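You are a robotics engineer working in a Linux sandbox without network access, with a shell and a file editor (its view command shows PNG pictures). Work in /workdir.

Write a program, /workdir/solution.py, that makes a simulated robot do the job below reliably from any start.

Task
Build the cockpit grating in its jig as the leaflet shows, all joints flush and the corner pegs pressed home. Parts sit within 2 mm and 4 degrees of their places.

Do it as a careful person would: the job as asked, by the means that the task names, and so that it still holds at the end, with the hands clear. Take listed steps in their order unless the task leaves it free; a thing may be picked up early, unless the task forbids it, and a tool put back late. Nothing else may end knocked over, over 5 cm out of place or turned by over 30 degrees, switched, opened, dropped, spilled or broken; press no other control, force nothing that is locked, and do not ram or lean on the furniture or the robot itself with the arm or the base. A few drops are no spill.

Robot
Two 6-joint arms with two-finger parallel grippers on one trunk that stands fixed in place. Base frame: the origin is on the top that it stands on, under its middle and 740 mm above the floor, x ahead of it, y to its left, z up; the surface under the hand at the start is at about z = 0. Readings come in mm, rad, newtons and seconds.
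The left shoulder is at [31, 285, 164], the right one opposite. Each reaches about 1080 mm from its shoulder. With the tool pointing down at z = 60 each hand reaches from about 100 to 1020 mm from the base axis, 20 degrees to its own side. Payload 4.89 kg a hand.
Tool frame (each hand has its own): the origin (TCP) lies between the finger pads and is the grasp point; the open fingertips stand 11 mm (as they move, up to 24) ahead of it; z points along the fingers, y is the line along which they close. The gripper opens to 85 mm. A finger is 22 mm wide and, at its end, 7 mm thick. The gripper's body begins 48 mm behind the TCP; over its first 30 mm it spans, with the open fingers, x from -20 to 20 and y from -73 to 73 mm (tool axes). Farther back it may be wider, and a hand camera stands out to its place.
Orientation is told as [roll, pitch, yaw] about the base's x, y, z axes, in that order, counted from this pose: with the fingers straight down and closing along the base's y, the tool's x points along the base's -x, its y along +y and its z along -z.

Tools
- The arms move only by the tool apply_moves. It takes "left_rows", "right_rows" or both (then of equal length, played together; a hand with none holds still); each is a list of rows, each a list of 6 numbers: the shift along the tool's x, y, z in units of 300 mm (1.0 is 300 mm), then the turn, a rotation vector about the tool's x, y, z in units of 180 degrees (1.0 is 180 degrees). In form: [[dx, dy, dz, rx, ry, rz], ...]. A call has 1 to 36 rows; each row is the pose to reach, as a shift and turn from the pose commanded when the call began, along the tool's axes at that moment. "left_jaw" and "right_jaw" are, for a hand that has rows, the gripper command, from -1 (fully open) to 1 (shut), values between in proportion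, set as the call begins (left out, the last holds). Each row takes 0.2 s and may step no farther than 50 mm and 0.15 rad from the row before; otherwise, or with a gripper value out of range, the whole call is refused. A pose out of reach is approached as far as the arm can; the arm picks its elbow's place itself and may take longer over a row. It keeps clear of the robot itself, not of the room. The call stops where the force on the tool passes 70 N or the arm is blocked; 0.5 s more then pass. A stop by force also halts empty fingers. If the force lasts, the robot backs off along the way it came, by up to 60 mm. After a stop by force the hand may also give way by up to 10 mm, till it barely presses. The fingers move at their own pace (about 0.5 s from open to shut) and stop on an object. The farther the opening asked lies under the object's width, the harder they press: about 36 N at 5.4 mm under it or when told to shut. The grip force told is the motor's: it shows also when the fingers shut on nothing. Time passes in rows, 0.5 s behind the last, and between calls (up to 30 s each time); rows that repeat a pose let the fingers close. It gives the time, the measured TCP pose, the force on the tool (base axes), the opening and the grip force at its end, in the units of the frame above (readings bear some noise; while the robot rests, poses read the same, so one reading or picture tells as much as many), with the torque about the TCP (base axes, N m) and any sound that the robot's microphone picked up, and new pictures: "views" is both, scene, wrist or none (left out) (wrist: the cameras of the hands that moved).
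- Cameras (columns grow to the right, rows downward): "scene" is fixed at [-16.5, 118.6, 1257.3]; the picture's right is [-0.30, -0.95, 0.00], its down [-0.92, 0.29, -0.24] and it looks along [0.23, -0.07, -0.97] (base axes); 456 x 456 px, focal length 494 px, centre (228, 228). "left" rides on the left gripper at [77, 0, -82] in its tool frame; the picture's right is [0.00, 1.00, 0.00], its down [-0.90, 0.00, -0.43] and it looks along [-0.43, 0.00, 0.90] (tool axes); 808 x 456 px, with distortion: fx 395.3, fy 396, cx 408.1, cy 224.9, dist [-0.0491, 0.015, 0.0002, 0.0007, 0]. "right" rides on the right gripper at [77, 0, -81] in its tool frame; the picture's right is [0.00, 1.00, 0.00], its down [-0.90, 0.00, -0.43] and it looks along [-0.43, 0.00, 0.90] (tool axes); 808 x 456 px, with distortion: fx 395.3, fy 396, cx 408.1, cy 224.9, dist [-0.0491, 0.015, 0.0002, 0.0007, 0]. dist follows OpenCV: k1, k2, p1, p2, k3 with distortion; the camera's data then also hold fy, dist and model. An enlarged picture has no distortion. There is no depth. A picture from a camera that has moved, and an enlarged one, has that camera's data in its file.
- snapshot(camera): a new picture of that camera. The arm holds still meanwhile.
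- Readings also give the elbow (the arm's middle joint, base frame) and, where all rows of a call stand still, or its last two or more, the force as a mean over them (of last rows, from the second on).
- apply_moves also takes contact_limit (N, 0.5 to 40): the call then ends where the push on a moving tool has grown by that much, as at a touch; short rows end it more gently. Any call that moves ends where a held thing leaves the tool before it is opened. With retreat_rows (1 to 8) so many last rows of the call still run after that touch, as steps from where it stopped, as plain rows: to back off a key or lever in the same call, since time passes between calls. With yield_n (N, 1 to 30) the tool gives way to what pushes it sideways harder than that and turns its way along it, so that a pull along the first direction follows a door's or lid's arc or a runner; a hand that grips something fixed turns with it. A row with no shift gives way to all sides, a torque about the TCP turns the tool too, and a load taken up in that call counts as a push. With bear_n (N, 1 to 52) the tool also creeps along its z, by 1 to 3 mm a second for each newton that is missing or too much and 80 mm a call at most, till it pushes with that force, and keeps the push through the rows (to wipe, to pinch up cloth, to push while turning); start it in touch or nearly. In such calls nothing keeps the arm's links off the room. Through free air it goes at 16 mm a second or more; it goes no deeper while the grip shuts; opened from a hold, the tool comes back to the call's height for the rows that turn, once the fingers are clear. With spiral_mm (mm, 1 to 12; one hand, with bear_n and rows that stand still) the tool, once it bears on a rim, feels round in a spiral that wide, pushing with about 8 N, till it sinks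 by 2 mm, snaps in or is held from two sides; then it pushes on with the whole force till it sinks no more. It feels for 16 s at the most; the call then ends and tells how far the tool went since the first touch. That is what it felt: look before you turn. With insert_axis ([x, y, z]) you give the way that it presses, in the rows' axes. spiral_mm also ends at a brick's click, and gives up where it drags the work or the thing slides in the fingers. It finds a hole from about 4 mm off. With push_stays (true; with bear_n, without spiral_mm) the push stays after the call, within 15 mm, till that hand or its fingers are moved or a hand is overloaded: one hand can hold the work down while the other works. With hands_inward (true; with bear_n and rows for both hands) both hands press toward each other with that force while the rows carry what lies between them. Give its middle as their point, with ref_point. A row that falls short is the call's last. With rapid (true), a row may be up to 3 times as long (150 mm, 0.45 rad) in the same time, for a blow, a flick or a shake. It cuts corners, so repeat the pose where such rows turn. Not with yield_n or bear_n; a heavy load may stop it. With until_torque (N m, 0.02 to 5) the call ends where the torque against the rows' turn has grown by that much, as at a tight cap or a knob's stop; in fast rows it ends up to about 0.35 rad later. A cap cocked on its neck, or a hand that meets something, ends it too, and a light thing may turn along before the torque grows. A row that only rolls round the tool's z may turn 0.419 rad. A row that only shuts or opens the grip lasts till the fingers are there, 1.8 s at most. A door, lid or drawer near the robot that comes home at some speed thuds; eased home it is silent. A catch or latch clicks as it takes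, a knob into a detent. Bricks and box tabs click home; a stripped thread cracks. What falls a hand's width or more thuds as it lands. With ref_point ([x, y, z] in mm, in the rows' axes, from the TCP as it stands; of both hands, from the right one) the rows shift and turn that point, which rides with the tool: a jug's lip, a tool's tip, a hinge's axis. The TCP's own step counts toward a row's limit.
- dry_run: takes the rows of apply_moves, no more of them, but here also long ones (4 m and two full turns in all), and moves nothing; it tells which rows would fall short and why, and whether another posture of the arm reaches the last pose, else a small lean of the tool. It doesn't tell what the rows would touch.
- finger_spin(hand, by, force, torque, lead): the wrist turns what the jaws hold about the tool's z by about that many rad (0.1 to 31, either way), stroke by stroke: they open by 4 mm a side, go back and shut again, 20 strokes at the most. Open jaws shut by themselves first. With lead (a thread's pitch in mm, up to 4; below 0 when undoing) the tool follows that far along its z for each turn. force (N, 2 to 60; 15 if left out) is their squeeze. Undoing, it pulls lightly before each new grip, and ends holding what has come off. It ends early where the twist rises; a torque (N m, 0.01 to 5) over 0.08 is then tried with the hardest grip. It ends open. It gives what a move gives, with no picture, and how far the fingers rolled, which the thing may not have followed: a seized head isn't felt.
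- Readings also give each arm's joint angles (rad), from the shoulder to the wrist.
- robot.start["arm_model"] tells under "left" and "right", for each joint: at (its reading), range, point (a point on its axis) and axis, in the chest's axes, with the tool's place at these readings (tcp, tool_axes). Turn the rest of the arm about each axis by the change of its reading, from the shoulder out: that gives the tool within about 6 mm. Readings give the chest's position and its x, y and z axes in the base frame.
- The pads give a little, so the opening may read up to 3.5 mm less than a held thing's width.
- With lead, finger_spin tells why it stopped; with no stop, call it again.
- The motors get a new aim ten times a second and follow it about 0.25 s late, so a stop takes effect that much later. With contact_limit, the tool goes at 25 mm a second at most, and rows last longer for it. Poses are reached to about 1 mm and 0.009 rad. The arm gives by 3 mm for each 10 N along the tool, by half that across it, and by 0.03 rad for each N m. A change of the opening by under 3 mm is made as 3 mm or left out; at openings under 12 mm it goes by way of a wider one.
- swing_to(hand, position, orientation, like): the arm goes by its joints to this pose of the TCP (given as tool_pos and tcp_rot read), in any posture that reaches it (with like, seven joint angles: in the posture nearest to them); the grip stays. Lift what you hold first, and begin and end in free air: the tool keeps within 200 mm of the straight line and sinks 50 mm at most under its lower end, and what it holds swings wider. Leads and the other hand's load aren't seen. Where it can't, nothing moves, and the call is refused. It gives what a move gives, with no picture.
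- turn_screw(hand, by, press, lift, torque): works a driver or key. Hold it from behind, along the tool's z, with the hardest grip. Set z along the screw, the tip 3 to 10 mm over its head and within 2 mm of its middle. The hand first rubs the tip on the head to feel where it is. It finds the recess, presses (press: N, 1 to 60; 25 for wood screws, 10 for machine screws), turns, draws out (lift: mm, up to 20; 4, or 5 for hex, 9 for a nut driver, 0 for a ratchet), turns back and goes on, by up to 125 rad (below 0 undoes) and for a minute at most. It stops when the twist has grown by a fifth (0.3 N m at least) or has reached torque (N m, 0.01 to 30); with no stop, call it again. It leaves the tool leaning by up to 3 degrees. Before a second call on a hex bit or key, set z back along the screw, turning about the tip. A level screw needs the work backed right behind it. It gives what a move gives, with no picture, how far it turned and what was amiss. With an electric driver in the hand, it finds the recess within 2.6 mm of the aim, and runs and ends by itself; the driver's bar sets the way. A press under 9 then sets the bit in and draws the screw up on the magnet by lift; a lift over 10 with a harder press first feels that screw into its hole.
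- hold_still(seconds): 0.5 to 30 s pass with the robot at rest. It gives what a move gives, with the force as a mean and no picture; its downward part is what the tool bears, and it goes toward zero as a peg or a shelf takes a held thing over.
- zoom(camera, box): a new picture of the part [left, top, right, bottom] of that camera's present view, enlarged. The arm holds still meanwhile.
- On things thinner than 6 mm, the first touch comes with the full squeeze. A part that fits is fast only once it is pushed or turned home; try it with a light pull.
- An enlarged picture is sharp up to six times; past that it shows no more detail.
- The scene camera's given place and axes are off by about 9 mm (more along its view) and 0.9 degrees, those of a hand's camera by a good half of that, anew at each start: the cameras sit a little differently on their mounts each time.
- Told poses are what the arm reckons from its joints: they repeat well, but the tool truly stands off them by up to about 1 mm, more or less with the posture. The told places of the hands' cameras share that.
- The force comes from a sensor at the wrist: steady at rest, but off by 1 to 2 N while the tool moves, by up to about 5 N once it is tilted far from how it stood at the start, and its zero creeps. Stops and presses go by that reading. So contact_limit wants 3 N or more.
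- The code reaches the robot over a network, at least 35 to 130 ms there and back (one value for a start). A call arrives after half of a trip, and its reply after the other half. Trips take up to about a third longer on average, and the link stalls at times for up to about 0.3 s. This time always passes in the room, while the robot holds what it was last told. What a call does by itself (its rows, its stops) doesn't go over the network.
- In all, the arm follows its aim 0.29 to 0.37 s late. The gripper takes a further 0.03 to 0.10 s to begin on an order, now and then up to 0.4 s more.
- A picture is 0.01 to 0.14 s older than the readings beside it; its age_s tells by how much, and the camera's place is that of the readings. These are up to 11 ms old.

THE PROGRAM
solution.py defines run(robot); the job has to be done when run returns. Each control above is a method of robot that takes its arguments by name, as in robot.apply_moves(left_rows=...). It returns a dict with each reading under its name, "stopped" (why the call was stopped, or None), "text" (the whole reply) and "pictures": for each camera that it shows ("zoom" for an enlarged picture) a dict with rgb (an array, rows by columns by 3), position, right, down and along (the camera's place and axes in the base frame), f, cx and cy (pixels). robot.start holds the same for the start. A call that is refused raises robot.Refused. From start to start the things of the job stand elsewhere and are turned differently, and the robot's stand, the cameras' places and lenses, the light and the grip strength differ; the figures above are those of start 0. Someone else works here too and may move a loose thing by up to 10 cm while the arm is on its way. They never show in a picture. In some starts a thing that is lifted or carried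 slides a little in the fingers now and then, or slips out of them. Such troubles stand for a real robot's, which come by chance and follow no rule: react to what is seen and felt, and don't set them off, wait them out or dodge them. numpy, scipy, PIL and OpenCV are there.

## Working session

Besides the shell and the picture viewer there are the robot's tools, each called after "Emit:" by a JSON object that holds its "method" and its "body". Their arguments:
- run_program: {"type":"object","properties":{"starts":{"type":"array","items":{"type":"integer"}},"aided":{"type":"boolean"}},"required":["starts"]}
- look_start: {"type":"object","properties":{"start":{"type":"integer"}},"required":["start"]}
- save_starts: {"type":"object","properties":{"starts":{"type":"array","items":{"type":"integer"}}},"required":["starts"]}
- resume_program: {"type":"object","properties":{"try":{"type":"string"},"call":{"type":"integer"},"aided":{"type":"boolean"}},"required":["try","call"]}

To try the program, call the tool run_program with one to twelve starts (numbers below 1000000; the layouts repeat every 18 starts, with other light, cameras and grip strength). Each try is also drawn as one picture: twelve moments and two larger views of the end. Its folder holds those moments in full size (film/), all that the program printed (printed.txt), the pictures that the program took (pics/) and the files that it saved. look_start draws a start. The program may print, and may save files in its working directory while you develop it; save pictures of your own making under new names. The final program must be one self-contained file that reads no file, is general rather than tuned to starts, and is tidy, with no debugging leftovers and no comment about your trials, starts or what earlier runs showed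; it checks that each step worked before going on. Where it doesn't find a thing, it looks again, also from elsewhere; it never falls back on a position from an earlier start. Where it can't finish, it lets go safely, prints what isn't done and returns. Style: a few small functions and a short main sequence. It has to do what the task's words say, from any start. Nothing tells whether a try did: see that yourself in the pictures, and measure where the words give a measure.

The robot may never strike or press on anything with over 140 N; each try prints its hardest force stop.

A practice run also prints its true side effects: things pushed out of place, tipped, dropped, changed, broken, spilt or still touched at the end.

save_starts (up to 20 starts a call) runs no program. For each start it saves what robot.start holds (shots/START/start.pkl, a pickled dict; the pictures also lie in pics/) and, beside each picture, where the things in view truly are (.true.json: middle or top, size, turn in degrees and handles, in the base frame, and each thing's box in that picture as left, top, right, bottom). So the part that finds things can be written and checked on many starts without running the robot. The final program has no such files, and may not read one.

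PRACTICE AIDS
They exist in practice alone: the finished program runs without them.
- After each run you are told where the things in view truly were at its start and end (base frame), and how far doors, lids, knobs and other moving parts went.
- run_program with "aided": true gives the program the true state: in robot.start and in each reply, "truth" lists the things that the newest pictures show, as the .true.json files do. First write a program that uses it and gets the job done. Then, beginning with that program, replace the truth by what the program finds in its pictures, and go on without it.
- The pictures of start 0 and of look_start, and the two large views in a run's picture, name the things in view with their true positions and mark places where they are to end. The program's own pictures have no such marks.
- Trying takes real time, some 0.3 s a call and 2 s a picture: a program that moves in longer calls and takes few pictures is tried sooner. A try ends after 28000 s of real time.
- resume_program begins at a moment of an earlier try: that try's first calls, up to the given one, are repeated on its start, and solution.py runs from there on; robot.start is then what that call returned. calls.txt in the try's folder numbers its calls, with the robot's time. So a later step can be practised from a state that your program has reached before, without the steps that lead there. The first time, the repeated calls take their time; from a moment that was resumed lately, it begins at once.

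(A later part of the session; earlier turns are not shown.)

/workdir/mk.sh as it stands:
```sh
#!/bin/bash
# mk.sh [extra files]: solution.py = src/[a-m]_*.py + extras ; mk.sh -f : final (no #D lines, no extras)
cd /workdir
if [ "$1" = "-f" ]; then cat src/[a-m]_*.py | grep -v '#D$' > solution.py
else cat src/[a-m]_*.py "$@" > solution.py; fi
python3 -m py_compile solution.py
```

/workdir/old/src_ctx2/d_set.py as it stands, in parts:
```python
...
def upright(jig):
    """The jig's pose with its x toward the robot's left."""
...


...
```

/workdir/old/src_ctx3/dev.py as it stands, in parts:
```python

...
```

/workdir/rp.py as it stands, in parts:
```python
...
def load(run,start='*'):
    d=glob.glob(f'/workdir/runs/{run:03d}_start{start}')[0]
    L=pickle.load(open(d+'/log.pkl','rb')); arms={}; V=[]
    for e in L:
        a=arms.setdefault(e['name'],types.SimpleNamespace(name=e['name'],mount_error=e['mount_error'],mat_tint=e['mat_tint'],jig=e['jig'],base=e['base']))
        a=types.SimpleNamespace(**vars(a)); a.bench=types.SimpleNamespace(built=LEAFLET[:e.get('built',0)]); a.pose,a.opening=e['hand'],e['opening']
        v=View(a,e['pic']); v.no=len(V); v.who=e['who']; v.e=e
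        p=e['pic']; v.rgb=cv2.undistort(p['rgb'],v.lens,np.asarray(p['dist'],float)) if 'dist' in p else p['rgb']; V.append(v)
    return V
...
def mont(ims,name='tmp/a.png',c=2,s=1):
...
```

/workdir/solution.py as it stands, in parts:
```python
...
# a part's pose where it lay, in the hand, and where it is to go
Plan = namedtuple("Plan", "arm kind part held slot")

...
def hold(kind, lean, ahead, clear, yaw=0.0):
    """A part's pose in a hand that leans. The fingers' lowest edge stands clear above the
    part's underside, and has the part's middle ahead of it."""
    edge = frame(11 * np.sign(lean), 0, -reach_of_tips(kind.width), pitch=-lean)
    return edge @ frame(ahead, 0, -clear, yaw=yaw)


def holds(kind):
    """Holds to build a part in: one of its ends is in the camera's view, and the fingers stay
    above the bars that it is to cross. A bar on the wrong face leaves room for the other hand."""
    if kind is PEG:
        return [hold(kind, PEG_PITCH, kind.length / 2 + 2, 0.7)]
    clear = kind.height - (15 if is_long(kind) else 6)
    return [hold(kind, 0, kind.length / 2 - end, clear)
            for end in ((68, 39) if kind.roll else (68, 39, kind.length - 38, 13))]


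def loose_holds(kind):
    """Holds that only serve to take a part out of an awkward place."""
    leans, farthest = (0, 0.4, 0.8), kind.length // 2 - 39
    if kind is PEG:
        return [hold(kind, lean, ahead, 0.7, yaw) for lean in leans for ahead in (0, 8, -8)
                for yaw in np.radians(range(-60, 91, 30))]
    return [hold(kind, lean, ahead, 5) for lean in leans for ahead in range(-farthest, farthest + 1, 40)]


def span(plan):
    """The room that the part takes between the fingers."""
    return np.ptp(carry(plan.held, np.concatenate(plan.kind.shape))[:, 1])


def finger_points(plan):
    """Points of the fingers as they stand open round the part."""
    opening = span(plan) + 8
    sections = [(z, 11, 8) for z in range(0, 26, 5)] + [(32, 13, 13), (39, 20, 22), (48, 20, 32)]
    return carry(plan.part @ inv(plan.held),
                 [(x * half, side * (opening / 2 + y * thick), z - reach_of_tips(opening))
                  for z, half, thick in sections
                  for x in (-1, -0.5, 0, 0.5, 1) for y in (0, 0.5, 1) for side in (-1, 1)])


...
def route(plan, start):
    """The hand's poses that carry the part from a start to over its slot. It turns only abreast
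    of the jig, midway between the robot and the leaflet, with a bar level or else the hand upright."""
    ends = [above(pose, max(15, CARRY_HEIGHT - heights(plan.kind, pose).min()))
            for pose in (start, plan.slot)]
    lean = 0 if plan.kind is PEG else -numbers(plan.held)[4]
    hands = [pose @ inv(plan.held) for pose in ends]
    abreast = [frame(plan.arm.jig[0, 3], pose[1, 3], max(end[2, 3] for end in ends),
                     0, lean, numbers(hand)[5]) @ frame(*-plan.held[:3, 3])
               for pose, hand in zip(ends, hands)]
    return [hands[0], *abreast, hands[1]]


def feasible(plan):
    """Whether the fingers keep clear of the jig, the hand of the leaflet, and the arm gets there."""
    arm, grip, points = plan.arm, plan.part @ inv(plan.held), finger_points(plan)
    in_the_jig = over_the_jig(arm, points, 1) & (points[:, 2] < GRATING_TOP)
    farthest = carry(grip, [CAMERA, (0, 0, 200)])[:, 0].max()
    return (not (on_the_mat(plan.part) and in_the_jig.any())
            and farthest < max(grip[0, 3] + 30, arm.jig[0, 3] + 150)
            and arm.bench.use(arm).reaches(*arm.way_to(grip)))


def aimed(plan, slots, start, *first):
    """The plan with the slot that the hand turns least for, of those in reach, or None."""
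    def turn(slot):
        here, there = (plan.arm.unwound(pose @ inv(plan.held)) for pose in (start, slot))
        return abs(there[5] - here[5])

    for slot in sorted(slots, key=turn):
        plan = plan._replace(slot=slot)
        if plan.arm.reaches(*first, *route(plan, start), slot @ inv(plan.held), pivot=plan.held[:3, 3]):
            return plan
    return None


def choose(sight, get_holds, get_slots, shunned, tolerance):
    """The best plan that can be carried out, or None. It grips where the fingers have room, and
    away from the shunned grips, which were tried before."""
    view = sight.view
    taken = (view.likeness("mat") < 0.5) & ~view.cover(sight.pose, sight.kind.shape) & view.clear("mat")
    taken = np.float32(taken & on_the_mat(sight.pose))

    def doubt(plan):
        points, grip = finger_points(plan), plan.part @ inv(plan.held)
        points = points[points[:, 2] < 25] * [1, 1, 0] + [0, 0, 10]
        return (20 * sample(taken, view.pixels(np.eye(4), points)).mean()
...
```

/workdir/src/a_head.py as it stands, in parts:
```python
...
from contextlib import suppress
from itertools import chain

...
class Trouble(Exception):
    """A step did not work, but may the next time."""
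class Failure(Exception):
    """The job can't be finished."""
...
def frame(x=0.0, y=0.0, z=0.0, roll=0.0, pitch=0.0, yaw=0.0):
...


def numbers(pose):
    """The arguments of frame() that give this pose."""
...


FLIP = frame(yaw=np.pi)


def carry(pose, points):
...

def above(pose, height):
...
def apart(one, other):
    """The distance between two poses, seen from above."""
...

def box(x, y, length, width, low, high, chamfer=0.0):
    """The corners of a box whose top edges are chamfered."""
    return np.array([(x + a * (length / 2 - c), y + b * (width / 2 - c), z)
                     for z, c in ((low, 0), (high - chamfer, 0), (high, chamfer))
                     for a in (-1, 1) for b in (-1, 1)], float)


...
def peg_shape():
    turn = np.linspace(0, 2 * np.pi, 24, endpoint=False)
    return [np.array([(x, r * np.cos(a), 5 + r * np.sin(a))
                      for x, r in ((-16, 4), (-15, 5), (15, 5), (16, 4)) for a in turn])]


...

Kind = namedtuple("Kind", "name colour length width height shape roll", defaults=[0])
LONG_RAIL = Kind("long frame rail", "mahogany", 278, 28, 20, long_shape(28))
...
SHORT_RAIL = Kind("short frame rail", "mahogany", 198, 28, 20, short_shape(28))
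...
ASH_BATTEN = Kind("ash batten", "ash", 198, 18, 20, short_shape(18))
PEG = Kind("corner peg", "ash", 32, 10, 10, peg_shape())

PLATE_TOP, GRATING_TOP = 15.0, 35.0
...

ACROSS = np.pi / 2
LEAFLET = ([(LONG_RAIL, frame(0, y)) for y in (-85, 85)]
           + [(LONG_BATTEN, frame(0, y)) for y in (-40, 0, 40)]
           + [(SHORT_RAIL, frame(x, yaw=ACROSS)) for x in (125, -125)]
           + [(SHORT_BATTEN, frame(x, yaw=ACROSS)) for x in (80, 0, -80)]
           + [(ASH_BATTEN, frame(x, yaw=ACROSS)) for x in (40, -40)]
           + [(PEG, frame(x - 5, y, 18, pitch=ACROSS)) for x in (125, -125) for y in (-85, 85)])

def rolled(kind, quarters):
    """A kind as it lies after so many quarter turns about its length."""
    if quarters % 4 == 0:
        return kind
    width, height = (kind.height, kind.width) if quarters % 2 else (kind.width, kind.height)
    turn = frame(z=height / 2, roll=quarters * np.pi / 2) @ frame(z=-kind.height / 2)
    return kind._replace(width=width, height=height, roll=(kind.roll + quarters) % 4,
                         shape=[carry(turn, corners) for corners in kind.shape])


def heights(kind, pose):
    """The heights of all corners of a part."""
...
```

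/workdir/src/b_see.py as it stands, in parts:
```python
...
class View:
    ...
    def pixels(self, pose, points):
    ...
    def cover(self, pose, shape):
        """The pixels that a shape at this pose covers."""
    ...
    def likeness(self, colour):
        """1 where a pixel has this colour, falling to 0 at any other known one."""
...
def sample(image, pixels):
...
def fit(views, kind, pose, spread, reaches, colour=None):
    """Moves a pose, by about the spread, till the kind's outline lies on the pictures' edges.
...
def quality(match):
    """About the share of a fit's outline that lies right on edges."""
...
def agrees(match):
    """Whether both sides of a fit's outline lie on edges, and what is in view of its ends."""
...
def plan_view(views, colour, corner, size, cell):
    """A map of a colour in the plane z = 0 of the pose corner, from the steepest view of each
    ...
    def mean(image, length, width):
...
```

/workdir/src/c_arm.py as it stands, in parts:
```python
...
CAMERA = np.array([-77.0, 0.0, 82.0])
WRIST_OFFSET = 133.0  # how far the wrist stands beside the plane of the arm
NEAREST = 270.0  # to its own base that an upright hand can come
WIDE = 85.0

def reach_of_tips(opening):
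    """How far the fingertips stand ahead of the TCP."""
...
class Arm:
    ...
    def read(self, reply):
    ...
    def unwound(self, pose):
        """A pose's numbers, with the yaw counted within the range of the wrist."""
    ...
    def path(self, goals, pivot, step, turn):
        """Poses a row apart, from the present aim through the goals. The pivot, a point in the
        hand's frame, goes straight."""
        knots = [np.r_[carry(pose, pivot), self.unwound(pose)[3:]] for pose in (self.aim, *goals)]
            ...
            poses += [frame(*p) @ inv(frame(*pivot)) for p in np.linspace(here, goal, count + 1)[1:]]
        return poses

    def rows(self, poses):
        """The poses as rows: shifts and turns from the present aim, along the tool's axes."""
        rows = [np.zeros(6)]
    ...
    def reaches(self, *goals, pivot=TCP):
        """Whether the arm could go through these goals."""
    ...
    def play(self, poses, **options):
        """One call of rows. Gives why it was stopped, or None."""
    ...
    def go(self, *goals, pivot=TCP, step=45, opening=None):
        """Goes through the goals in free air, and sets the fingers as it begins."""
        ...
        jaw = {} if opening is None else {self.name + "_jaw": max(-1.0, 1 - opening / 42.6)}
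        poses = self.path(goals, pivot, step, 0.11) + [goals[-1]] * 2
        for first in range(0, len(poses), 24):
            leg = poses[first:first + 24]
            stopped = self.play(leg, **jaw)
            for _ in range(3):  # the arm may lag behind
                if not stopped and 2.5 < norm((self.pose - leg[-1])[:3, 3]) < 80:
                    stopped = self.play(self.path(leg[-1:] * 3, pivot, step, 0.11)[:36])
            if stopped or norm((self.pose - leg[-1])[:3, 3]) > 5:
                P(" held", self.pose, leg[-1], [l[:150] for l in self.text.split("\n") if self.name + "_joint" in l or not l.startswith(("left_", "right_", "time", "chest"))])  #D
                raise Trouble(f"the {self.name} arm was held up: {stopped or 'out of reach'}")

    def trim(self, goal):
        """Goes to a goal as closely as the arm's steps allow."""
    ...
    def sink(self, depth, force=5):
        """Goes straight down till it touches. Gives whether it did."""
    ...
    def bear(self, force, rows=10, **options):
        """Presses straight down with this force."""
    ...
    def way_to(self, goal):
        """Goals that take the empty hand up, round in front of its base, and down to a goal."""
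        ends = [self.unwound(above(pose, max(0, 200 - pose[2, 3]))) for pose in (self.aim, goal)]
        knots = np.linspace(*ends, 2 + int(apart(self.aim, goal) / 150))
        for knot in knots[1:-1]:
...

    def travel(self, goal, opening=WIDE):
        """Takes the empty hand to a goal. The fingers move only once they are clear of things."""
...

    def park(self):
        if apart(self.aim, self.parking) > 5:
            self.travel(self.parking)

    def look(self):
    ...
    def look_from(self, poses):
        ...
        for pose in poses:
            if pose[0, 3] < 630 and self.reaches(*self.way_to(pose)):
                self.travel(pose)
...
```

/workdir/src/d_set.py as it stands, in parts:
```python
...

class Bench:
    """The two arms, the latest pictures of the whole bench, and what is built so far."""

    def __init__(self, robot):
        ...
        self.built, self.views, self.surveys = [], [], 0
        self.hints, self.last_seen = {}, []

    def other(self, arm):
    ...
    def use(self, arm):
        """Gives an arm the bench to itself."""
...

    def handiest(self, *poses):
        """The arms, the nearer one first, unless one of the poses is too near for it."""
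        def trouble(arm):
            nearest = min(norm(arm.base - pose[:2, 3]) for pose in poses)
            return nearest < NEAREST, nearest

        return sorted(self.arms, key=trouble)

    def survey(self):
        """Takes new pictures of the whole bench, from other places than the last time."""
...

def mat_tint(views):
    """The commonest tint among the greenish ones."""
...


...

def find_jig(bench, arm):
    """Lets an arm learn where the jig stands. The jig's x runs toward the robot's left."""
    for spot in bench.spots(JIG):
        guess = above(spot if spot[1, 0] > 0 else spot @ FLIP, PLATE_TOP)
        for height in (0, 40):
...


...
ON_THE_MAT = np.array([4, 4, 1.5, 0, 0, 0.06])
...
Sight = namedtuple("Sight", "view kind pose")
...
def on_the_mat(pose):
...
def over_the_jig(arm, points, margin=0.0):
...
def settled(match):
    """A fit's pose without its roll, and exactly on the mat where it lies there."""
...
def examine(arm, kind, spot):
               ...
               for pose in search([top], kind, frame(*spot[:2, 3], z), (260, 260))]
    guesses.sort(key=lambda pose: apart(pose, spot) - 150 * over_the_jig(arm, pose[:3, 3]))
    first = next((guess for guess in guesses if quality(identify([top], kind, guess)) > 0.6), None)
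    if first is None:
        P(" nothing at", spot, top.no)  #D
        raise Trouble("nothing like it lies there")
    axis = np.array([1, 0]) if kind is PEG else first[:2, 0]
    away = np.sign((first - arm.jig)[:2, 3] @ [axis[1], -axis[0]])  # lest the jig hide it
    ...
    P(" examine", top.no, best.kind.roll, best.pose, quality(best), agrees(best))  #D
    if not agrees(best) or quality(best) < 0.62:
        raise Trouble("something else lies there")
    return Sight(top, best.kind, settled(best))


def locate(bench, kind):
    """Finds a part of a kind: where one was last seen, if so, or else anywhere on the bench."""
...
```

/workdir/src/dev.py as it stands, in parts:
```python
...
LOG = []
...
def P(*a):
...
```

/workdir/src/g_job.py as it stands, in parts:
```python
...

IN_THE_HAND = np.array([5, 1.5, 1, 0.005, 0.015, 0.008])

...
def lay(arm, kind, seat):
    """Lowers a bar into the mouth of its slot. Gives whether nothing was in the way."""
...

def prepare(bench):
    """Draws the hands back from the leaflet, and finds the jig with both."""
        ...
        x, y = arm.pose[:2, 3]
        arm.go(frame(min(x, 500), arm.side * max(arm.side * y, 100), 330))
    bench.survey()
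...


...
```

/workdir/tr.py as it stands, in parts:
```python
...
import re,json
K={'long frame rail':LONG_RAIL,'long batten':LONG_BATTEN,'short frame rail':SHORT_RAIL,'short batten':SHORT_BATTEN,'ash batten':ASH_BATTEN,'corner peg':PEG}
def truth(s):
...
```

View /workdir/tmp/a.png

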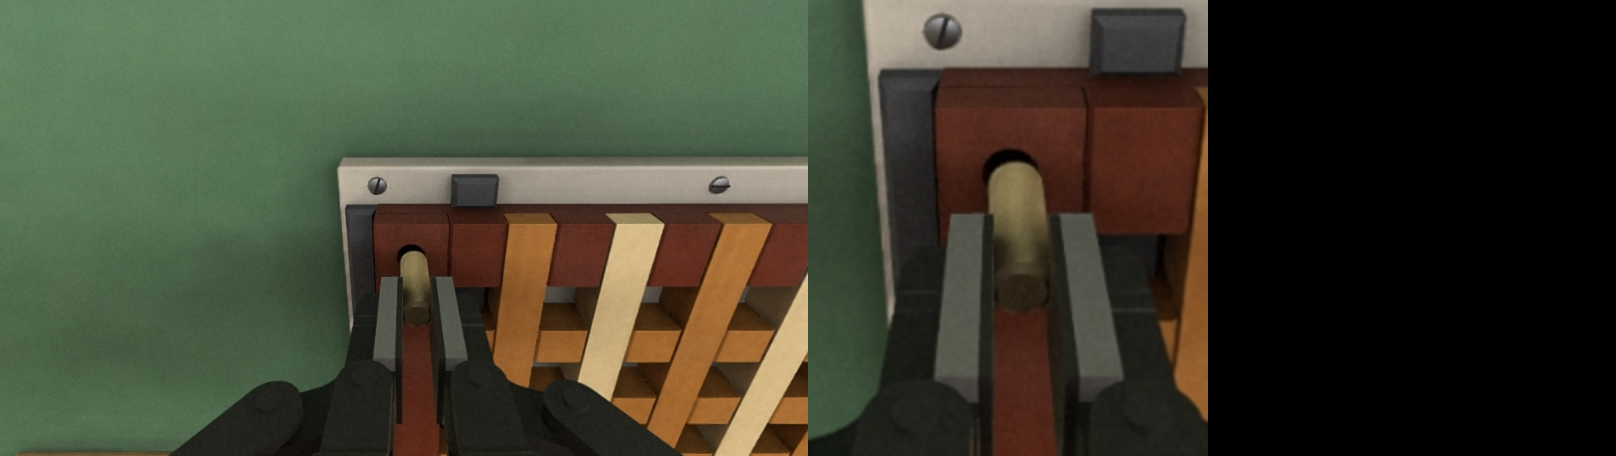

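```bash
cd /workdir && cp -r src old/src_ctx4 && python3 - <<'E'
import re
def sub(f, *pairs):
    s = open('src/' + f).read()
    for a, b in pairs:
        assert s.count(a) == 1, (f, a, s.count(a))
        s = s.replace(a, b)
    open('src/' + f, 'w').write(s)

sub('a_head.py',
('''    return [np.array([(x, r * np.cos(a), 5 + r * np.sin(a))
                      for x, r in ((-16, 4), (-15, 5), (15, 5), (16, 4)) for a in turn])]''',
'''    return [np.array([(r * np.cos(a), r * np.sin(a), z)
                      for z, r in ((0, 4), (1, 5), (31, 5), (32, 4)) for a in turn])]'''),
('FLIP = frame(yaw=np.pi)\n', 'ACROSS = np.pi / 2\nFLIP = frame(yaw=np.pi)\n'),
('\n\nACROSS = np.pi / 2\nLEAFLET', '\nLEAFLET'),
('Kind = namedtuple(', '# roll: the quarter turns by which a part lies on the wrong face\nKind = namedtuple('),
('PEG = Kind("corner peg", "ash", 32, 10, 10, peg_shape())\n',
 'PEG = Kind("corner peg", "ash", 10, 10, 32, peg_shape())\n'
 'LYING_PEG = Kind(PEG.name, "ash", 32, 10, 10, [carry(frame(-16, 0, 5, pitch=ACROSS), *PEG.shape)], 1)\n'),
('(PEG, frame(x - 5, y, 18, pitch=ACROSS))', '(PEG, frame(x, y, 2))'),
('    if quarters % 4 == 0:\n', '    if quarters % 4 == 0 or kind is LYING_PEG:\n'))

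s = open('src/b_see.py').read()
s = s.replace('kind is PEG', 'kind is LYING_PEG')
open('src/b_see.py', 'w').write(s)
sub('b_see.py',
('''    return poses


def bars''', '''    return [pose for pose in poses if pose[0, 3] < views[0].arm.bench.foot(pose[1, 3], 5) + 15]


def bars'''))

sub('c_arm.py',
('NEAREST = 270.0  # to its own base that an upright hand can come\n',
 'NEAREST, FARTHEST = 270.0, 880.0  # from its own base that an upright hand can work\n'
 'ROOMY = 480.0  # the x up to which a raised hand is clear of the leaflet\n'),
('''        poses = self.path(goals, pivot, step, 0.11) + [goals[-1]] * 2
        for first in range(0, len(poses), 24):
            leg = poses[first:first + 24]
            stopped = self.play(leg, **jaw)
            for _ in range(3):  # the arm may lag behind
                if not stopped and 2.5 < norm((self.pose - leg[-1])[:3, 3]) < 80:
                    stopped = self.play(self.path(leg[-1:] * 3, pivot, step, 0.11)[:36])
            if stopped or norm((self.pose - leg[-1])[:3, 3]) > 5:
                P(" held", self.pose, leg[-1], [l[:150] for l in self.text.split("\\n") if self.name + "_joint" in l or not l.startswith(("left_", "right_", "time", "chest"))])  #D
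                raise Trouble(f"the {self.name} arm was held up: {stopped or 'out of reach'}")
''', '''        poses, setbacks = list(goals), 0
        while poses:
            poses = self.path(poses, pivot, step, 0.11)
            leg, poses = poses[:24], poses[24:]
            stopped = self.play(leg if poses else leg + leg[-1:] * 2, **jaw)
            misses = [gap(self.pose, pose) for pose in leg]
            if stopped or misses[-1] > 5:
                P(" held", self.pose, leg[-1], [l[:150] for l in self.text.split("\\n") if not l.startswith(("left_", "right_", "time", "chest"))])  #D
                setbacks += 1  # the arm may lag behind, or fall short of a row on the way
                poses = (leg[np.argmin(misses) + 1:] or leg[-1:]) + poses
            if stopped or setbacks > 6:
                raise Trouble(f"the {self.name} arm was held up: {stopped or 'out of reach'}")
'''),
('''        """Goals that take the empty hand up, round in front of its base, and down to a goal."""
        ends = [self.unwound(above(pose, max(0, 200 - pose[2, 3]))) for pose in (self.aim, goal)]
''', '''        """Goals that take the empty hand up, between its base and the leaflet, to a goal."""
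        ends = [self.unwound(frame(min(0, ROOMY - pose[0, 3]), 0, max(0, 200 - pose[2, 3])) @ pose)
                for pose in (self.aim, goal)]
'''),
('''    def park(self):
        if apart(self.aim, self.parking) > 5:
            self.travel(self.parking)
''', '''    def parked(self):
        return apart(self.aim, self.parking) < 10

    def park(self):
        if not self.parked():
            self.travel(self.parking)

    def suits(self, pose):
        return NEAREST < norm(self.base - pose[:2, 3]) < FARTHEST
'''),
('if pose[0, 3] < 630 and self.reaches', 'if self.bench.has_room(pose, 30) and self.reaches'))

sub('a_head.py',
('''def box(x, y''', '''def gap(one, other):
    """About how far two poses differ, a turn counting as at 100 mm from their origins."""
    return norm((one - other)[:3] * [70, 70, 70, 1])


def box(x, y'''))

sub('d_set.py',
('''        self.hints, self.last_seen = {}, []
''', '''        self.hints, self.last_seen, self.tried = {}, [], []
        self.backdrop = np.full(LANES.shape, np.inf)
'''),
('''class Bench:
''', '''LANES = np.arange(-800, 800, 5)  # the y of the strips in which the bench is mapped


class Bench:
'''),
('''    def handiest(self, *poses):
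        """The arms, the nearer one first, unless one of the poses is too near for it."""
        def trouble(arm):
            nearest = min(norm(arm.base - pose[:2, 3]) for pose in poses)
            return nearest < NEAREST, nearest

        return sorted(self.arms, key=trouble)
''', '''    def bare(self, x, length):
        """For each of the lanes, whether some view shows the bare mat at every 5 mm from an x on."""
        size = length // 5, len(LANES)
        return np.any([plan_view([view], "mat", frame(x, LANES[0]), size, 5) > 0.5
                       for view in self.views], axis=0)

    def map_backdrop(self):
        """Finds where big things, the leaflet above all, begin behind the jig."""
        x = self.arms[0].jig[0, 3] + 140
        big = cv2.morphologyEx(np.uint8(~self.bare(x, 400)), cv2.MORPH_OPEN, np.ones((11, 11)))
        self.backdrop = x + 5 * np.argmax(np.c_[big, np.ones(len(LANES))], axis=1)

    def foot(self, y, reach):
        """The least x at which the backdrop begins within a reach of this y."""
        return self.backdrop[np.abs(LANES - y) <= reach].min(initial=np.inf)

    def has_room(self, hand, margin=0):
        """Whether a hand at this pose is clear of the leaflet, which leans back from its foot."""
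        balls = carry(hand, [(0, 0, -15), (0, 0, 50), CAMERA, (0, 0, 160)])
        return all(z - radius > 270 or x + radius < self.foot(y, radius) + z / 2
                   for (x, y, z), radius in zip(balls, np.array([18, 52, 38, 58]) + margin))
'''),
('''    guesses.sort(key=lambda pose: apart(pose, spot) - 150 * over_the_jig(arm, pose[:3, 3]))
''', '''    guesses.sort(key=lambda pose: apart(pose, spot) - 150 * over_the_jig(arm, pose[:3, 3])
                 + 100 * sum(apart(pose, grip) < 25 for grip in arm.bench.tried))
'''),
('axis = np.array([1, 0]) if kind is PEG', 'axis = np.array([1, 0]) if kind is LYING_PEG'),
('''    if not agrees(best) or quality(best) < 0.62:
        raise Trouble("something else lies there")
    return Sight(top, best.kind, settled(best))
''', '''    pose = settled(best)
    afloat = not on_the_mat(pose) and heights(best.kind, pose).max() < PLATE_TOP + 8
    if afloat or not agrees(best) or quality(best) < 0.62:
        raise Trouble("something else lies there")
    return Sight(top, best.kind, pose)
'''))
E
cat > src/e_plan.py <<'E'


# ---------------------------------------------------------------- choosing how to carry a part

CARRY_HEIGHT = 55.0  # of a carried part's underside

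# a part's pose where it lay, in the hand, and where it is to go
Plan = namedtuple("Plan", "arm kind part held slot")


def is_long(kind):
    return kind.length == LONG_RAIL.length


def is_short(kind):
    return kind.length == SHORT_RAIL.length


def hold(kind, lean, ahead, clear, yaw=0.0):
    """A part's pose in a hand that leans. The fingers' lowest edge stands clear above the
    part's underside, and has the part's middle ahead of it."""
    edge = frame(11 * np.sign(lean), 0, -reach_of_tips(kind.width), pitch=-lean)
    return edge @ frame(ahead, 0, -clear, yaw=yaw)


def holds(kind):
    """Holds to build a part in: one of its ends is in the camera's view, and the fingers stay
    above the bars that it is to cross. A part on the wrong face leaves room for the other hand."""
    if kind is PEG:
        return [hold(kind, 0, 0, kind.height - 9)]
    if kind is LYING_PEG:
        return [hold(kind, 0, 11, 0.7)]
    clear = kind.height - (15 if is_long(kind) else 6)
    return [hold(kind, 0, kind.length / 2 - end, clear)
            for end in ((68, 39) if kind.roll else (68, 39, kind.length - 38, 13))]


def loose_holds(kind):
    """Holds that only serve to take a part out of an awkward place."""
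    leans, farthest = (0, 0.4, 0.8), kind.length // 2 - 39
    if kind is LYING_PEG:
        return [hold(kind, lean, ahead, 0.7, yaw) for lean in leans for ahead in (0, 8, -8)
                for yaw in np.radians(range(-60, 91, 30))]
    return [hold(kind, lean, ahead, 5) for lean in leans for ahead in range(-farthest, farthest + 1, 40)]


def span(plan):
    """The room that the part takes between the fingers."""
    return np.ptp(carry(plan.held, np.concatenate(plan.kind.shape))[:, 1])


def finger_points(plan):
    """Points of the fingers as they stand open round the part."""
    opening = span(plan) + 8
    sections = [(z, 11, 8) for z in range(0, 26, 5)] + [(32, 13, 13), (39, 20, 22), (48, 20, 32)]
    return carry(plan.part @ inv(plan.held),
                 [(x * half, side * (opening / 2 + y * thick), z - reach_of_tips(opening))
                  for z, half, thick in sections
                  for x in (-1, -0.5, 0, 0.5, 1) for y in (0, 0.5, 1) for side in (-1, 1)])


def settings(arm, kind, place):
    """The poses to which an arm may bring a part: to its place in the jig, any way round, or,
    if it is on the wrong face, beside the jig and half tipped over to meet the other hand."""
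    slot = arm.jig @ place
    if not kind.roll:
        return [slot @ frame(yaw=turns * ACROSS) for turns in range(0, 4, 1 if kind is PEG else 2)]
    x, y = arm.jig[:2, 3]
    way = arm.side if arm.side * y < 30 else -arm.side
    meeting = frame(x, y + 240 * way, 90, roll=-arm.side * np.pi / 4)
    if kind is LYING_PEG:
        return [meeting @ frame(yaw=-arm.side * ACROSS)] if arm.bench.other(arm).suits(slot) else []
    return [meeting @ turn for turn, quarters in ((np.eye(4), -arm.side), (FLIP, arm.side))
            if (kind.roll + quarters) % 4 != 2]


def route(plan, start):
    """The hand's poses that carry the part from a start to over its slot. It turns only abreast
    of the jig, midway between the robot and the leaflet, with a bar level or else the hand upright."""
    ends = [above(pose, max(15, CARRY_HEIGHT - heights(plan.kind, pose).min()))
            for pose in (start, plan.slot)]
    lean = 0 if plan.kind is LYING_PEG else -numbers(plan.held)[4]
    hands = [pose @ inv(plan.held) for pose in ends]
    abreast = [frame(plan.arm.jig[0, 3], pose[1, 3], max(end[2, 3] for end in ends),
                     0, lean, numbers(hand)[5]) @ frame(*-plan.held[:3, 3])
               for pose, hand in zip(ends, hands)]
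    return [hands[0], *abreast, hands[1]]


def feasible(plan):
    """Whether the fingers keep clear of the jig, the hand of the leaflet, and the arm gets there."""
    arm, grip, points = plan.arm, plan.part @ inv(plan.held), finger_points(plan)
    in_the_jig = any(over_the_jig(arm, points[points[:, 2] < top], margin).any()
                     for top, margin in ((PLATE_TOP + 8, 0.5), (GRATING_TOP, -15)))
    return (not (on_the_mat(plan.part) and in_the_jig) and arm.bench.has_room(grip)
            and arm.bench.use(arm).reaches(*arm.way_to(grip)))


def aimed(plan, slots, start, *first):
    """The plan with the slot that the hand turns least for, of those in reach, or None."""
    def turn(slot):
        here, there = (plan.arm.unwound(pose @ inv(plan.held)) for pose in (start, slot))
        return abs(there[5] - here[5])

    for slot in sorted(slots, key=turn):
        plan = plan._replace(slot=slot)
        if plan.arm.reaches(*first, *route(plan, start), slot @ inv(plan.held), pivot=plan.held[:3, 3]):
            return plan
    return None


def choose(sight, get_holds, get_slots, tolerance):
    """The best plan that can be carried out, or None. It grips where the fingers have room, and
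    away from the grips that were tried before."""
    view, bench = sight.view, sight.view.arm.bench
    taken = (view.likeness("mat") < 0.5) & ~view.cover(sight.pose, sight.kind.shape) & view.clear("mat")
    taken = np.float32(taken & on_the_mat(sight.pose))

    def doubt(plan):
        points, grip = finger_points(plan), plan.part @ inv(plan.held)
        points = points[points[:, 2] < points[:, 2].min() + 20] * [1, 1, 0] + [0, 0, 10]
        return (20 * sample(taken, view.pixels(np.eye(4), points)).mean()
                + 3 * sum(gap(grip, other) < 20 for other in bench.tried))

    def effort(plan):
        x, _, _, _, lean, skew = np.abs(numbers(inv(plan.held)))
        yaw = plan.arm.unwound(plan.part @ inv(plan.held))[5]
        return x / 40 + 2 * lean + np.sin(2 * skew) ** 2 + abs(yaw) / 10 + plan.arm.parked() / 2

    ways = (sight.kind, sight.pose), (rolled(sight.kind, 2 * sight.kind.roll), sight.pose @ FLIP)
    plans = [Plan(arm, kind, part, held, None) for arm in bench.arms
             for kind, part in ways for held in get_holds(kind)]
    for plan in sorted(plans, key=lambda plan: doubt(plan) + effort(plan)):
        grip, slots = plan.part @ inv(plan.held), get_slots(plan.arm, plan.kind)
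        if slots and doubt(plan) < tolerance and feasible(plan):
            if plan := aimed(plan, slots, plan.part, *plan.arm.way_to(grip)):
                P(" plan", plan.arm.name, plan.part, numbers(inv(plan.held))[[0, 4, 5]].round(1), "doubt", doubt(plan), "slot", plan.slot @ inv(plan.held))  #D
                bench.tried.append(grip)
                return plan
    return None


def spare_places(bench):
    """Places in the free lanes next to the jig on either side, the more central one first."""
    bench.survey()
    x, y = bench.arms[0].jig[:2, 3]
    clear = bench.bare(x - 150, 300).mean(axis=1) > 0.97
    lanes = LANES[np.convolve(clear, np.ones(17), "same") == 17]
    sides = lanes[lanes < y - 210][-1:], lanes[lanes > y + 210][:1]
    P(" spare", sides)  #D
    return [frame(x, lane) for lane in sorted(np.concatenate(sides), key=abs)]
E
cat > src/f_take.py <<'E'


# ---------------------------------------------------------------- taking and carrying a part

IN_THE_HAND = np.array([5, 1.5, 1, 0.005, 0.015, 0.008])
END_ON = np.array([1.5, 1.2, 1.5, 0.005, 0.02, 0])


def close_on(plan):
    """Shuts the fingers, and checks that the part is between them."""
    arm = plan.arm
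    arm.plan = plan
    arm.go(opening=0)
    arm.go()
    P(" grip", arm.opening, arm.force)  #D
    if not plan.kind.width - 3.5 < arm.opening < span(plan) + 1.2:
        let_go(arm)
        raise Trouble("the fingers did not close on it")
    return plan


def take(plan):
    """Grips the part. Gives the plan with the part's pose and hold as they came out."""
    arm, kind, part = plan.arm, plan.kind, plan.part
    arm.travel(above(part @ inv(plan.held), 45), span(plan) + (8 if on_the_mat(part) else 14))
    match = fit([arm.look()], kind, part, ON_THE_MAT, (12, 6, 3, 2))
    P(" hover", inv(part) @ match.pose, quality(match), agrees(match), len(LOG) - 1)  #D
    if agrees(match):
        part = above(match.pose, part[2, 3] - match.pose[2, 3])
    elif on_the_mat(part):
        raise Trouble("it is no longer where it was seen")
    grip = part @ inv(plan.held)
    arm.trim(above(grip, 18))
    arm.sink(arm.pose[2, 3] - grip[2, 3], 6)
    held = inv(arm.pose) @ part
    P(" sunk", inv(plan.held) @ held)  #D
    edge = carry(inv(held), [(x, 0, -reach_of_tips(kind.width)) for x in (-11, 11)])[:, 2].min()
    if edge > (3 if kind is LYING_PEG else kind.height - 4):
        raise Trouble("the fingers find no room beside it")
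    held = frame(held[0, 3], 0, held[2, 3], *numbers(plan.held)[3:])
    return close_on(plan._replace(part=arm.pose @ held, held=held))


def haul(plan):
    arm = plan.arm.bench.use(plan.arm)
    arm.go(*route(plan, arm.aim @ plan.held), pivot=plan.held[:3, 3], step=35)


def holding(arm):
    return arm.plan is not None and arm.opening > 5


def seen_hold(plan):
    """Looks how the part now sits in the hand."""
    arm, kind = plan.arm, plan.kind
    view = arm.look()
    if not holding(arm):
        raise Trouble("it has slipped out of the fingers")
    match = fit([view], kind, arm.pose @ plan.held, END_ON if kind is PEG else IN_THE_HAND,
                (12, 5, 3, 2) if kind.name == PEG.name else (30, 12, 5, 3, 2))
    P(" inhand", inv(arm.pose @ plan.held) @ match.pose, quality(match), agrees(match), len(match.errors), view.no)  #D
    return inv(arm.pose) @ match.pose if quality(match) > 0.4 else plan.held


def let_go(arm):
    """Opens the fingers and draws them off. The part is to be looked for where it was held."""
    plan, arm.plan = arm.plan, None
    arm.bench.last_seen = [arm.pose @ plan.held]
    arm.go(opening=(arm.opening if arm.opening > 5 else span(plan)) + 8)
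    arm.go(arm.aim @ frame(z=45))


def set_down(plan):
    """Carries the part to a slot on the mat and leaves it there."""
    haul(plan)
    plan.arm.go(above(plan.slot @ inv(plan.held), 15))
    plan.arm.sink(20)
    let_go(plan.arm)


def put_back(arm):
    """Empties a hand: a part that it still holds goes back to where it lay, or else straight down."""
    if holding(arm) and not holding(arm.bench.other(arm)):
        try:
            set_down(arm.plan._replace(slot=arm.plan.part))
        except Trouble:
            if holding(arm):
                arm.sink(160)
    if arm.plan:
        let_go(arm)


def shift(bench, sight):
    """Takes a part from where it lies awkwardly to a free place beside the jig."""
    for place in spare_places(bench):
        if plan := choose(sight, loose_holds, lambda *_: [place, place @ FLIP], np.inf):
            return set_down(take(plan))
    raise Trouble("neither arm reaches it")


def from_the_other_side(plan):
    """The kind and pose of a part that is held out half tipped over, as the other hand has them."""
    middle = plan.arm.pose @ seen_hold(plan) @ frame(z=plan.kind.height / 2)
    if plan.kind is LYING_PEG:
        kind, turn = PEG, frame(pitch=ACROSS) @ frame(yaw=plan.arm.side * ACROSS)
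    else:
        quarters = int(np.sign(numbers(middle)[3]))
        kind, turn = rolled(plan.kind, quarters), frame(roll=-quarters * ACROSS) @ FLIP
    return rolled(kind, 2 * kind.roll), middle @ turn @ frame(z=-kind.height / 2)


def hand_over(plan, place):
    """Passes a part to the other hand, which grips it at right angles and so turns it by a
    quarter. Gives that hand's plan."""
    giver, taker = plan.arm, plan.arm.bench.other(plan.arm)
    haul(plan)
    kind, part = from_the_other_side(plan)
    held = holds(kind)[is_short(kind)]
    grip = taker.jig @ inv(giver.jig) @ part @ inv(held)
    taker.travel(grip @ frame(z=60), kind.width + 16)
    taker.trim(grip)
    P(" meet", giver.pose, taker.pose, taker.force)  #D
    below = frame(*grip[:2, 3], yaw=numbers(grip)[5])
    taken = close_on(Plan(taker, kind, below, held, None))
    let_go(giver)
    giver.park()
    if plan := aimed(taken, settings(taker, kind, place), taker.aim @ held):
        return plan
    raise Trouble("the other arm does not reach its place")
E
python3 - <<'E'
s = open('/workdir/src/g_job.py').read()
a = s.index('IN_THE_HAND ='); b = s.index('def prepare(bench)')
new = '''def lay(plan):
    """Lowers a bar into the mouth of its slot. Gives whether nothing was in the way."""
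    arm = plan.arm
    arm.go(above(plan.slot, 24) @ frame(x=-12) @ inv(plan.held))
    seat = plan.slot @ inv(seen_hold(plan))
    arm.go(above(seat, 24))
    arm.trim(above(seat, 10 if is_long(plan.kind) else 13))
    P(" above", inv(seat) @ arm.pose)  #D
    arm.sink(14)
    P(" laid", inv(seat) @ arm.pose)  #D
    return arm.pose[2, 3] - seat[2, 3] < (6.3 if is_long(plan.kind) else 9.8)


def stick(plan):
    """Feels a peg into its hole and pushes it down. Gives whether it found the hole."""
    arm = plan.arm
    arm.go(above(plan.slot, 28) @ inv(plan.held))
    seat = plan.slot @ inv(seen_hold(plan))
    arm.trim(above(seat, 22))
    P(" above", arm.pose[:3, 3] - seat[:3, 3])  #D
    for feeling in ({}, {}, {"spiral_mm": 4}):
        arm.bear(10, **feeling)
        P(" stuck", arm.pose[:3, 3] - seat[:3, 3], arm.force)  #D
        if arm.pose[2, 3] - seat[2, 3] < 11:
            arm.bear(24)
            P(" home", arm.pose[:3, 3] - seat[:3, 3], arm.force, "snap" in arm.text)  #D
            return True
    return False


def insert(plan):
    """Carries a part to its slot, starts it there and lets it go."""
    haul(plan)
    for _ in range(3):
        if (stick if plan.kind is PEG else lay)(plan):
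            return let_go(plan.arm)
        plan.arm.go(above(plan.arm.aim, 20))
    raise Trouble("it does not go into its place")


def press(bench, kind, place):
    """Presses a part home with the shut fingers. Gives whether they felt it at its proper height."""
    spots = [place @ frame(x, 0, kind.height + reach_of_tips(0))
             for x in ([0] if kind is PEG else [-100, 100] if is_long(kind) else [-60, 60])]
    arm = bench.use(max(bench.arms, key=lambda arm: (all(arm.suits(arm.jig @ spot) for spot in spots),
                                                     not arm.parked())))
    for spot in spots:
        top = frame(*(arm.jig @ spot)[:3, 3], yaw=0 if arm.parked() else numbers(arm.aim)[5])
        (arm.travel if apart(arm.aim, top) > 250 else arm.go)(above(top, 22), opening=0)
        arm.sink(28, 4 if kind is PEG else 8)
        P(" press", arm.pose[2, 3] - top[2, 3])  #D
        for force in (32, 45) if kind is PEG else (15, 30):
            if arm.pose[2, 3] - top[2, 3] > (-0.5 if kind is PEG else 1.0):
                arm.bear(force)
                P("  bear", arm.pose[2, 3] - top[2, 3], arm.force, "snap" in arm.text)  #D
        proud = arm.pose[2, 3] - top[2, 3]
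        arm.go(above(top, 22))
        if kind is PEG and proud > 0.3:
            raise Trouble(f"it still stands {proud:.0f} mm too high")
        if not -4 < proud < 1:
            P("TROUBLE proud", proud)  #D
            return False
    return True


def seated(sight, place):
    """Whether a bar that is seen already lies in its slot."""
    slot = inv(sight.view.arm.jig @ place) @ sight.pose
    off = np.abs(carry(slot, [(-100, 0, 0), (100, 0, 0)])[:, 1:]).max()
    return not sight.kind.roll and off < 3 and abs(slot[0, 3]) < 5


def bring(bench, kind, place):
    """Finds a part and takes it to its place. Gives False if it only got it part of the way."""
    sight = locate(bench, LYING_PEG if kind is PEG else kind)
    if seated(sight, place):
        return True
    plan = on_the_mat(sight.pose) and choose(sight, holds, partial(settings, place=place), 6)
    if not plan:
        shift(bench, sight)
        return False
    plan = take(plan)
    while plan.kind.roll:
        plan = hand_over(plan, place)
    insert(plan)
    return True


def build(bench, kind, place):
    """Sets a part home at its place. Where a step fails, it finds the part anew."""
    bench.tried, started = [], False
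    for attempt in range(16):
        if attempt % 4 == 0:
            bench.last_seen = []
        try:
            started = started or bring(bench, kind, place)
            if started and press(bench, kind, place):
                bench.built.append((kind, place))
                return
            started = False
        except Trouble as trouble:
            print(f"{kind.name}: {trouble}")
            P("TROUBLE", trouble, len(LOG), [a.text[:12] for a in bench.arms])  #D
            for arm in bench.arms:
                put_back(arm)
    raise Failure(f"the {kind.name} can't be set in its place")


'''
s = s[:a] + new + s[b:]
s = s.replace("        find_jig(bench, arm)\n", "        find_jig(bench, arm)\n    bench.map_backdrop()\n    P('backdrop', bench.backdrop[::10].round())  #D\n")
s = s.replace("min(x, 500)", "min(x, ROOMY)")
open('/workdir/src/g_job.py', 'w').write(s)
s = open('/workdir/src/a_head.py').read()
s = s.replace("from itertools", "from functools import partial\nfrom itertools")
open('/workdir/src/a_head.py', 'w').write(s)
s = open('/workdir/rp.py').read()
s = s.replace("a.bench=types.SimpleNamespace(built=LEAFLET[:e.get('built',0)])", "a.bench=types.SimpleNamespace(built=LEAFLET[:e.get('built',0)],foot=lambda y,r:1e9)")
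open('/workdir/rp.py', 'w').write(s)
s = open('/workdir/tr.py').read().replace("'corner peg':PEG", "'corner peg':LYING_PEG"); open('/workdir/tr.py', 'w').write(s)
s = open('/workdir/lay.py').read().replace("is PEG", "is LYING_PEG"); open('/workdir/lay.py', 'w').write(s)
E
./mk.sh src/dev.py && cat > tmp/bd.py <<'E'
from rp import *
ims=[]
for run,s in ((33,5),(33,8),(33,9),(33,10),(33,11),(33,12),(30,7),(23,1),(23,2),(23,3),(23,4),(23,6)):
    V=load(run,s)[:8]
    b=Bench.__new__(Bench); b.views=V; b.arms=[V[0].arm]
    b.map_backdrop()
    m=b.bare(100,800); im=np.dstack([m*200,m*255,m*200]).astype(np.uint8)
    for i,x in enumerate(b.backdrop): im[i,min(159,int((x-100)/5))]=(255,0,0)
    ims.append(np.ascontiguousarray(im.transpose(1,0,2)[::-1,::-1]))
    print(s,b.arms[0].jig[:2,3].round(),b.backdrop.min().round())
mont(ims,c=3,s=1.6)
E
cp tmp/bd.py t.py && python3 t.py
```

```text
5 [395. 150.] 535.0
8 [345.  99.] 485.0
9 [395. -49.] 535.0
10 [345. 100.] 485.0
11 [396.  50.] 536.0
12 [345.  50.] 485.0
7 [345. 101.] 485.0
1 [394.  99.] 534.0
2 [394.  50.] 534.0
3 [396. 249.] 536.0
4 [ 396. -150.] 536.0
6 [395. -50.] 535.0
```

View /workdir/tmp/a.png

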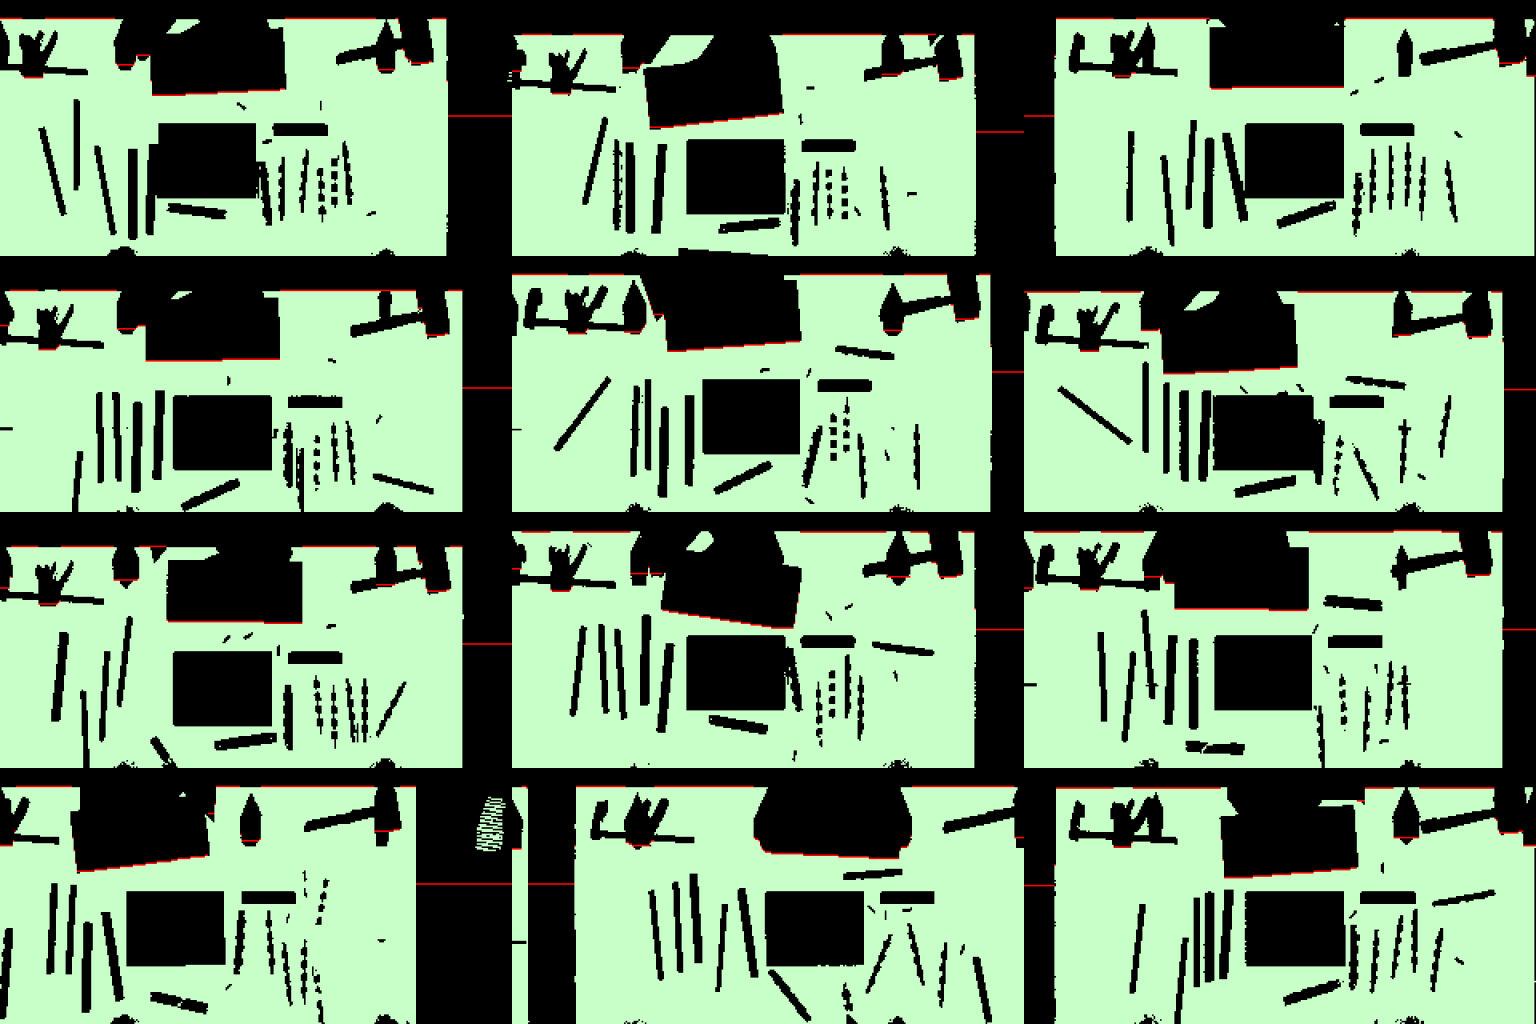

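```bash
cd /workdir && cat > ed.py <<'E'
def sub(f, *pairs):
    s = open('/workdir/src/' + f).read()
    for a, b in pairs:
        assert s.count(a) == 1, (f, a, s.count(a))
        s = s.replace(a, b)
    open('/workdir/src/' + f, 'w').write(s)
E
python3 - <<'E'
from ed import sub
sub('d_set.py',
('''    def bare(self, x, length):
        """For each of the lanes, whether some view shows the bare mat at every 5 mm from an x on."""
        size = length // 5, len(LANES)
        return np.any([plan_view([view], "mat", frame(x, LANES[0]), size, 5) > 0.5
                       for view in self.views], axis=0)

''', ''),
('''        big = cv2.morphologyEx(np.uint8(~self.bare(x, 400)), cv2.MORPH_OPEN, np.ones((11, 11)))
''', '''        bare = np.fmax.reduce([mat_map([view], x, 400) for view in self.views])
        big = cv2.morphologyEx(np.uint8(bare < 0.5), cv2.MORPH_OPEN, np.ones((11, 11)))
'''),
('''def mat_tint(views):''', '''def mat_map(views, x, length):
    """How like the bare mat each of the lanes looks, at every 5 mm from an x on."""
    return plan_view(views, "mat", frame(x, LANES[0]), (length // 5, len(LANES)), 5)


def mat_tint(views):'''))
sub('e_plan.py', ("bench.bare(x - 150, 300).mean(axis=1) > 0.97", "(mat_map(bench.views, x - 150, 300) > 0.5).mean(axis=1) > 0.95"))
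E
./mk.sh src/dev.py
```

```text
(no output)
```

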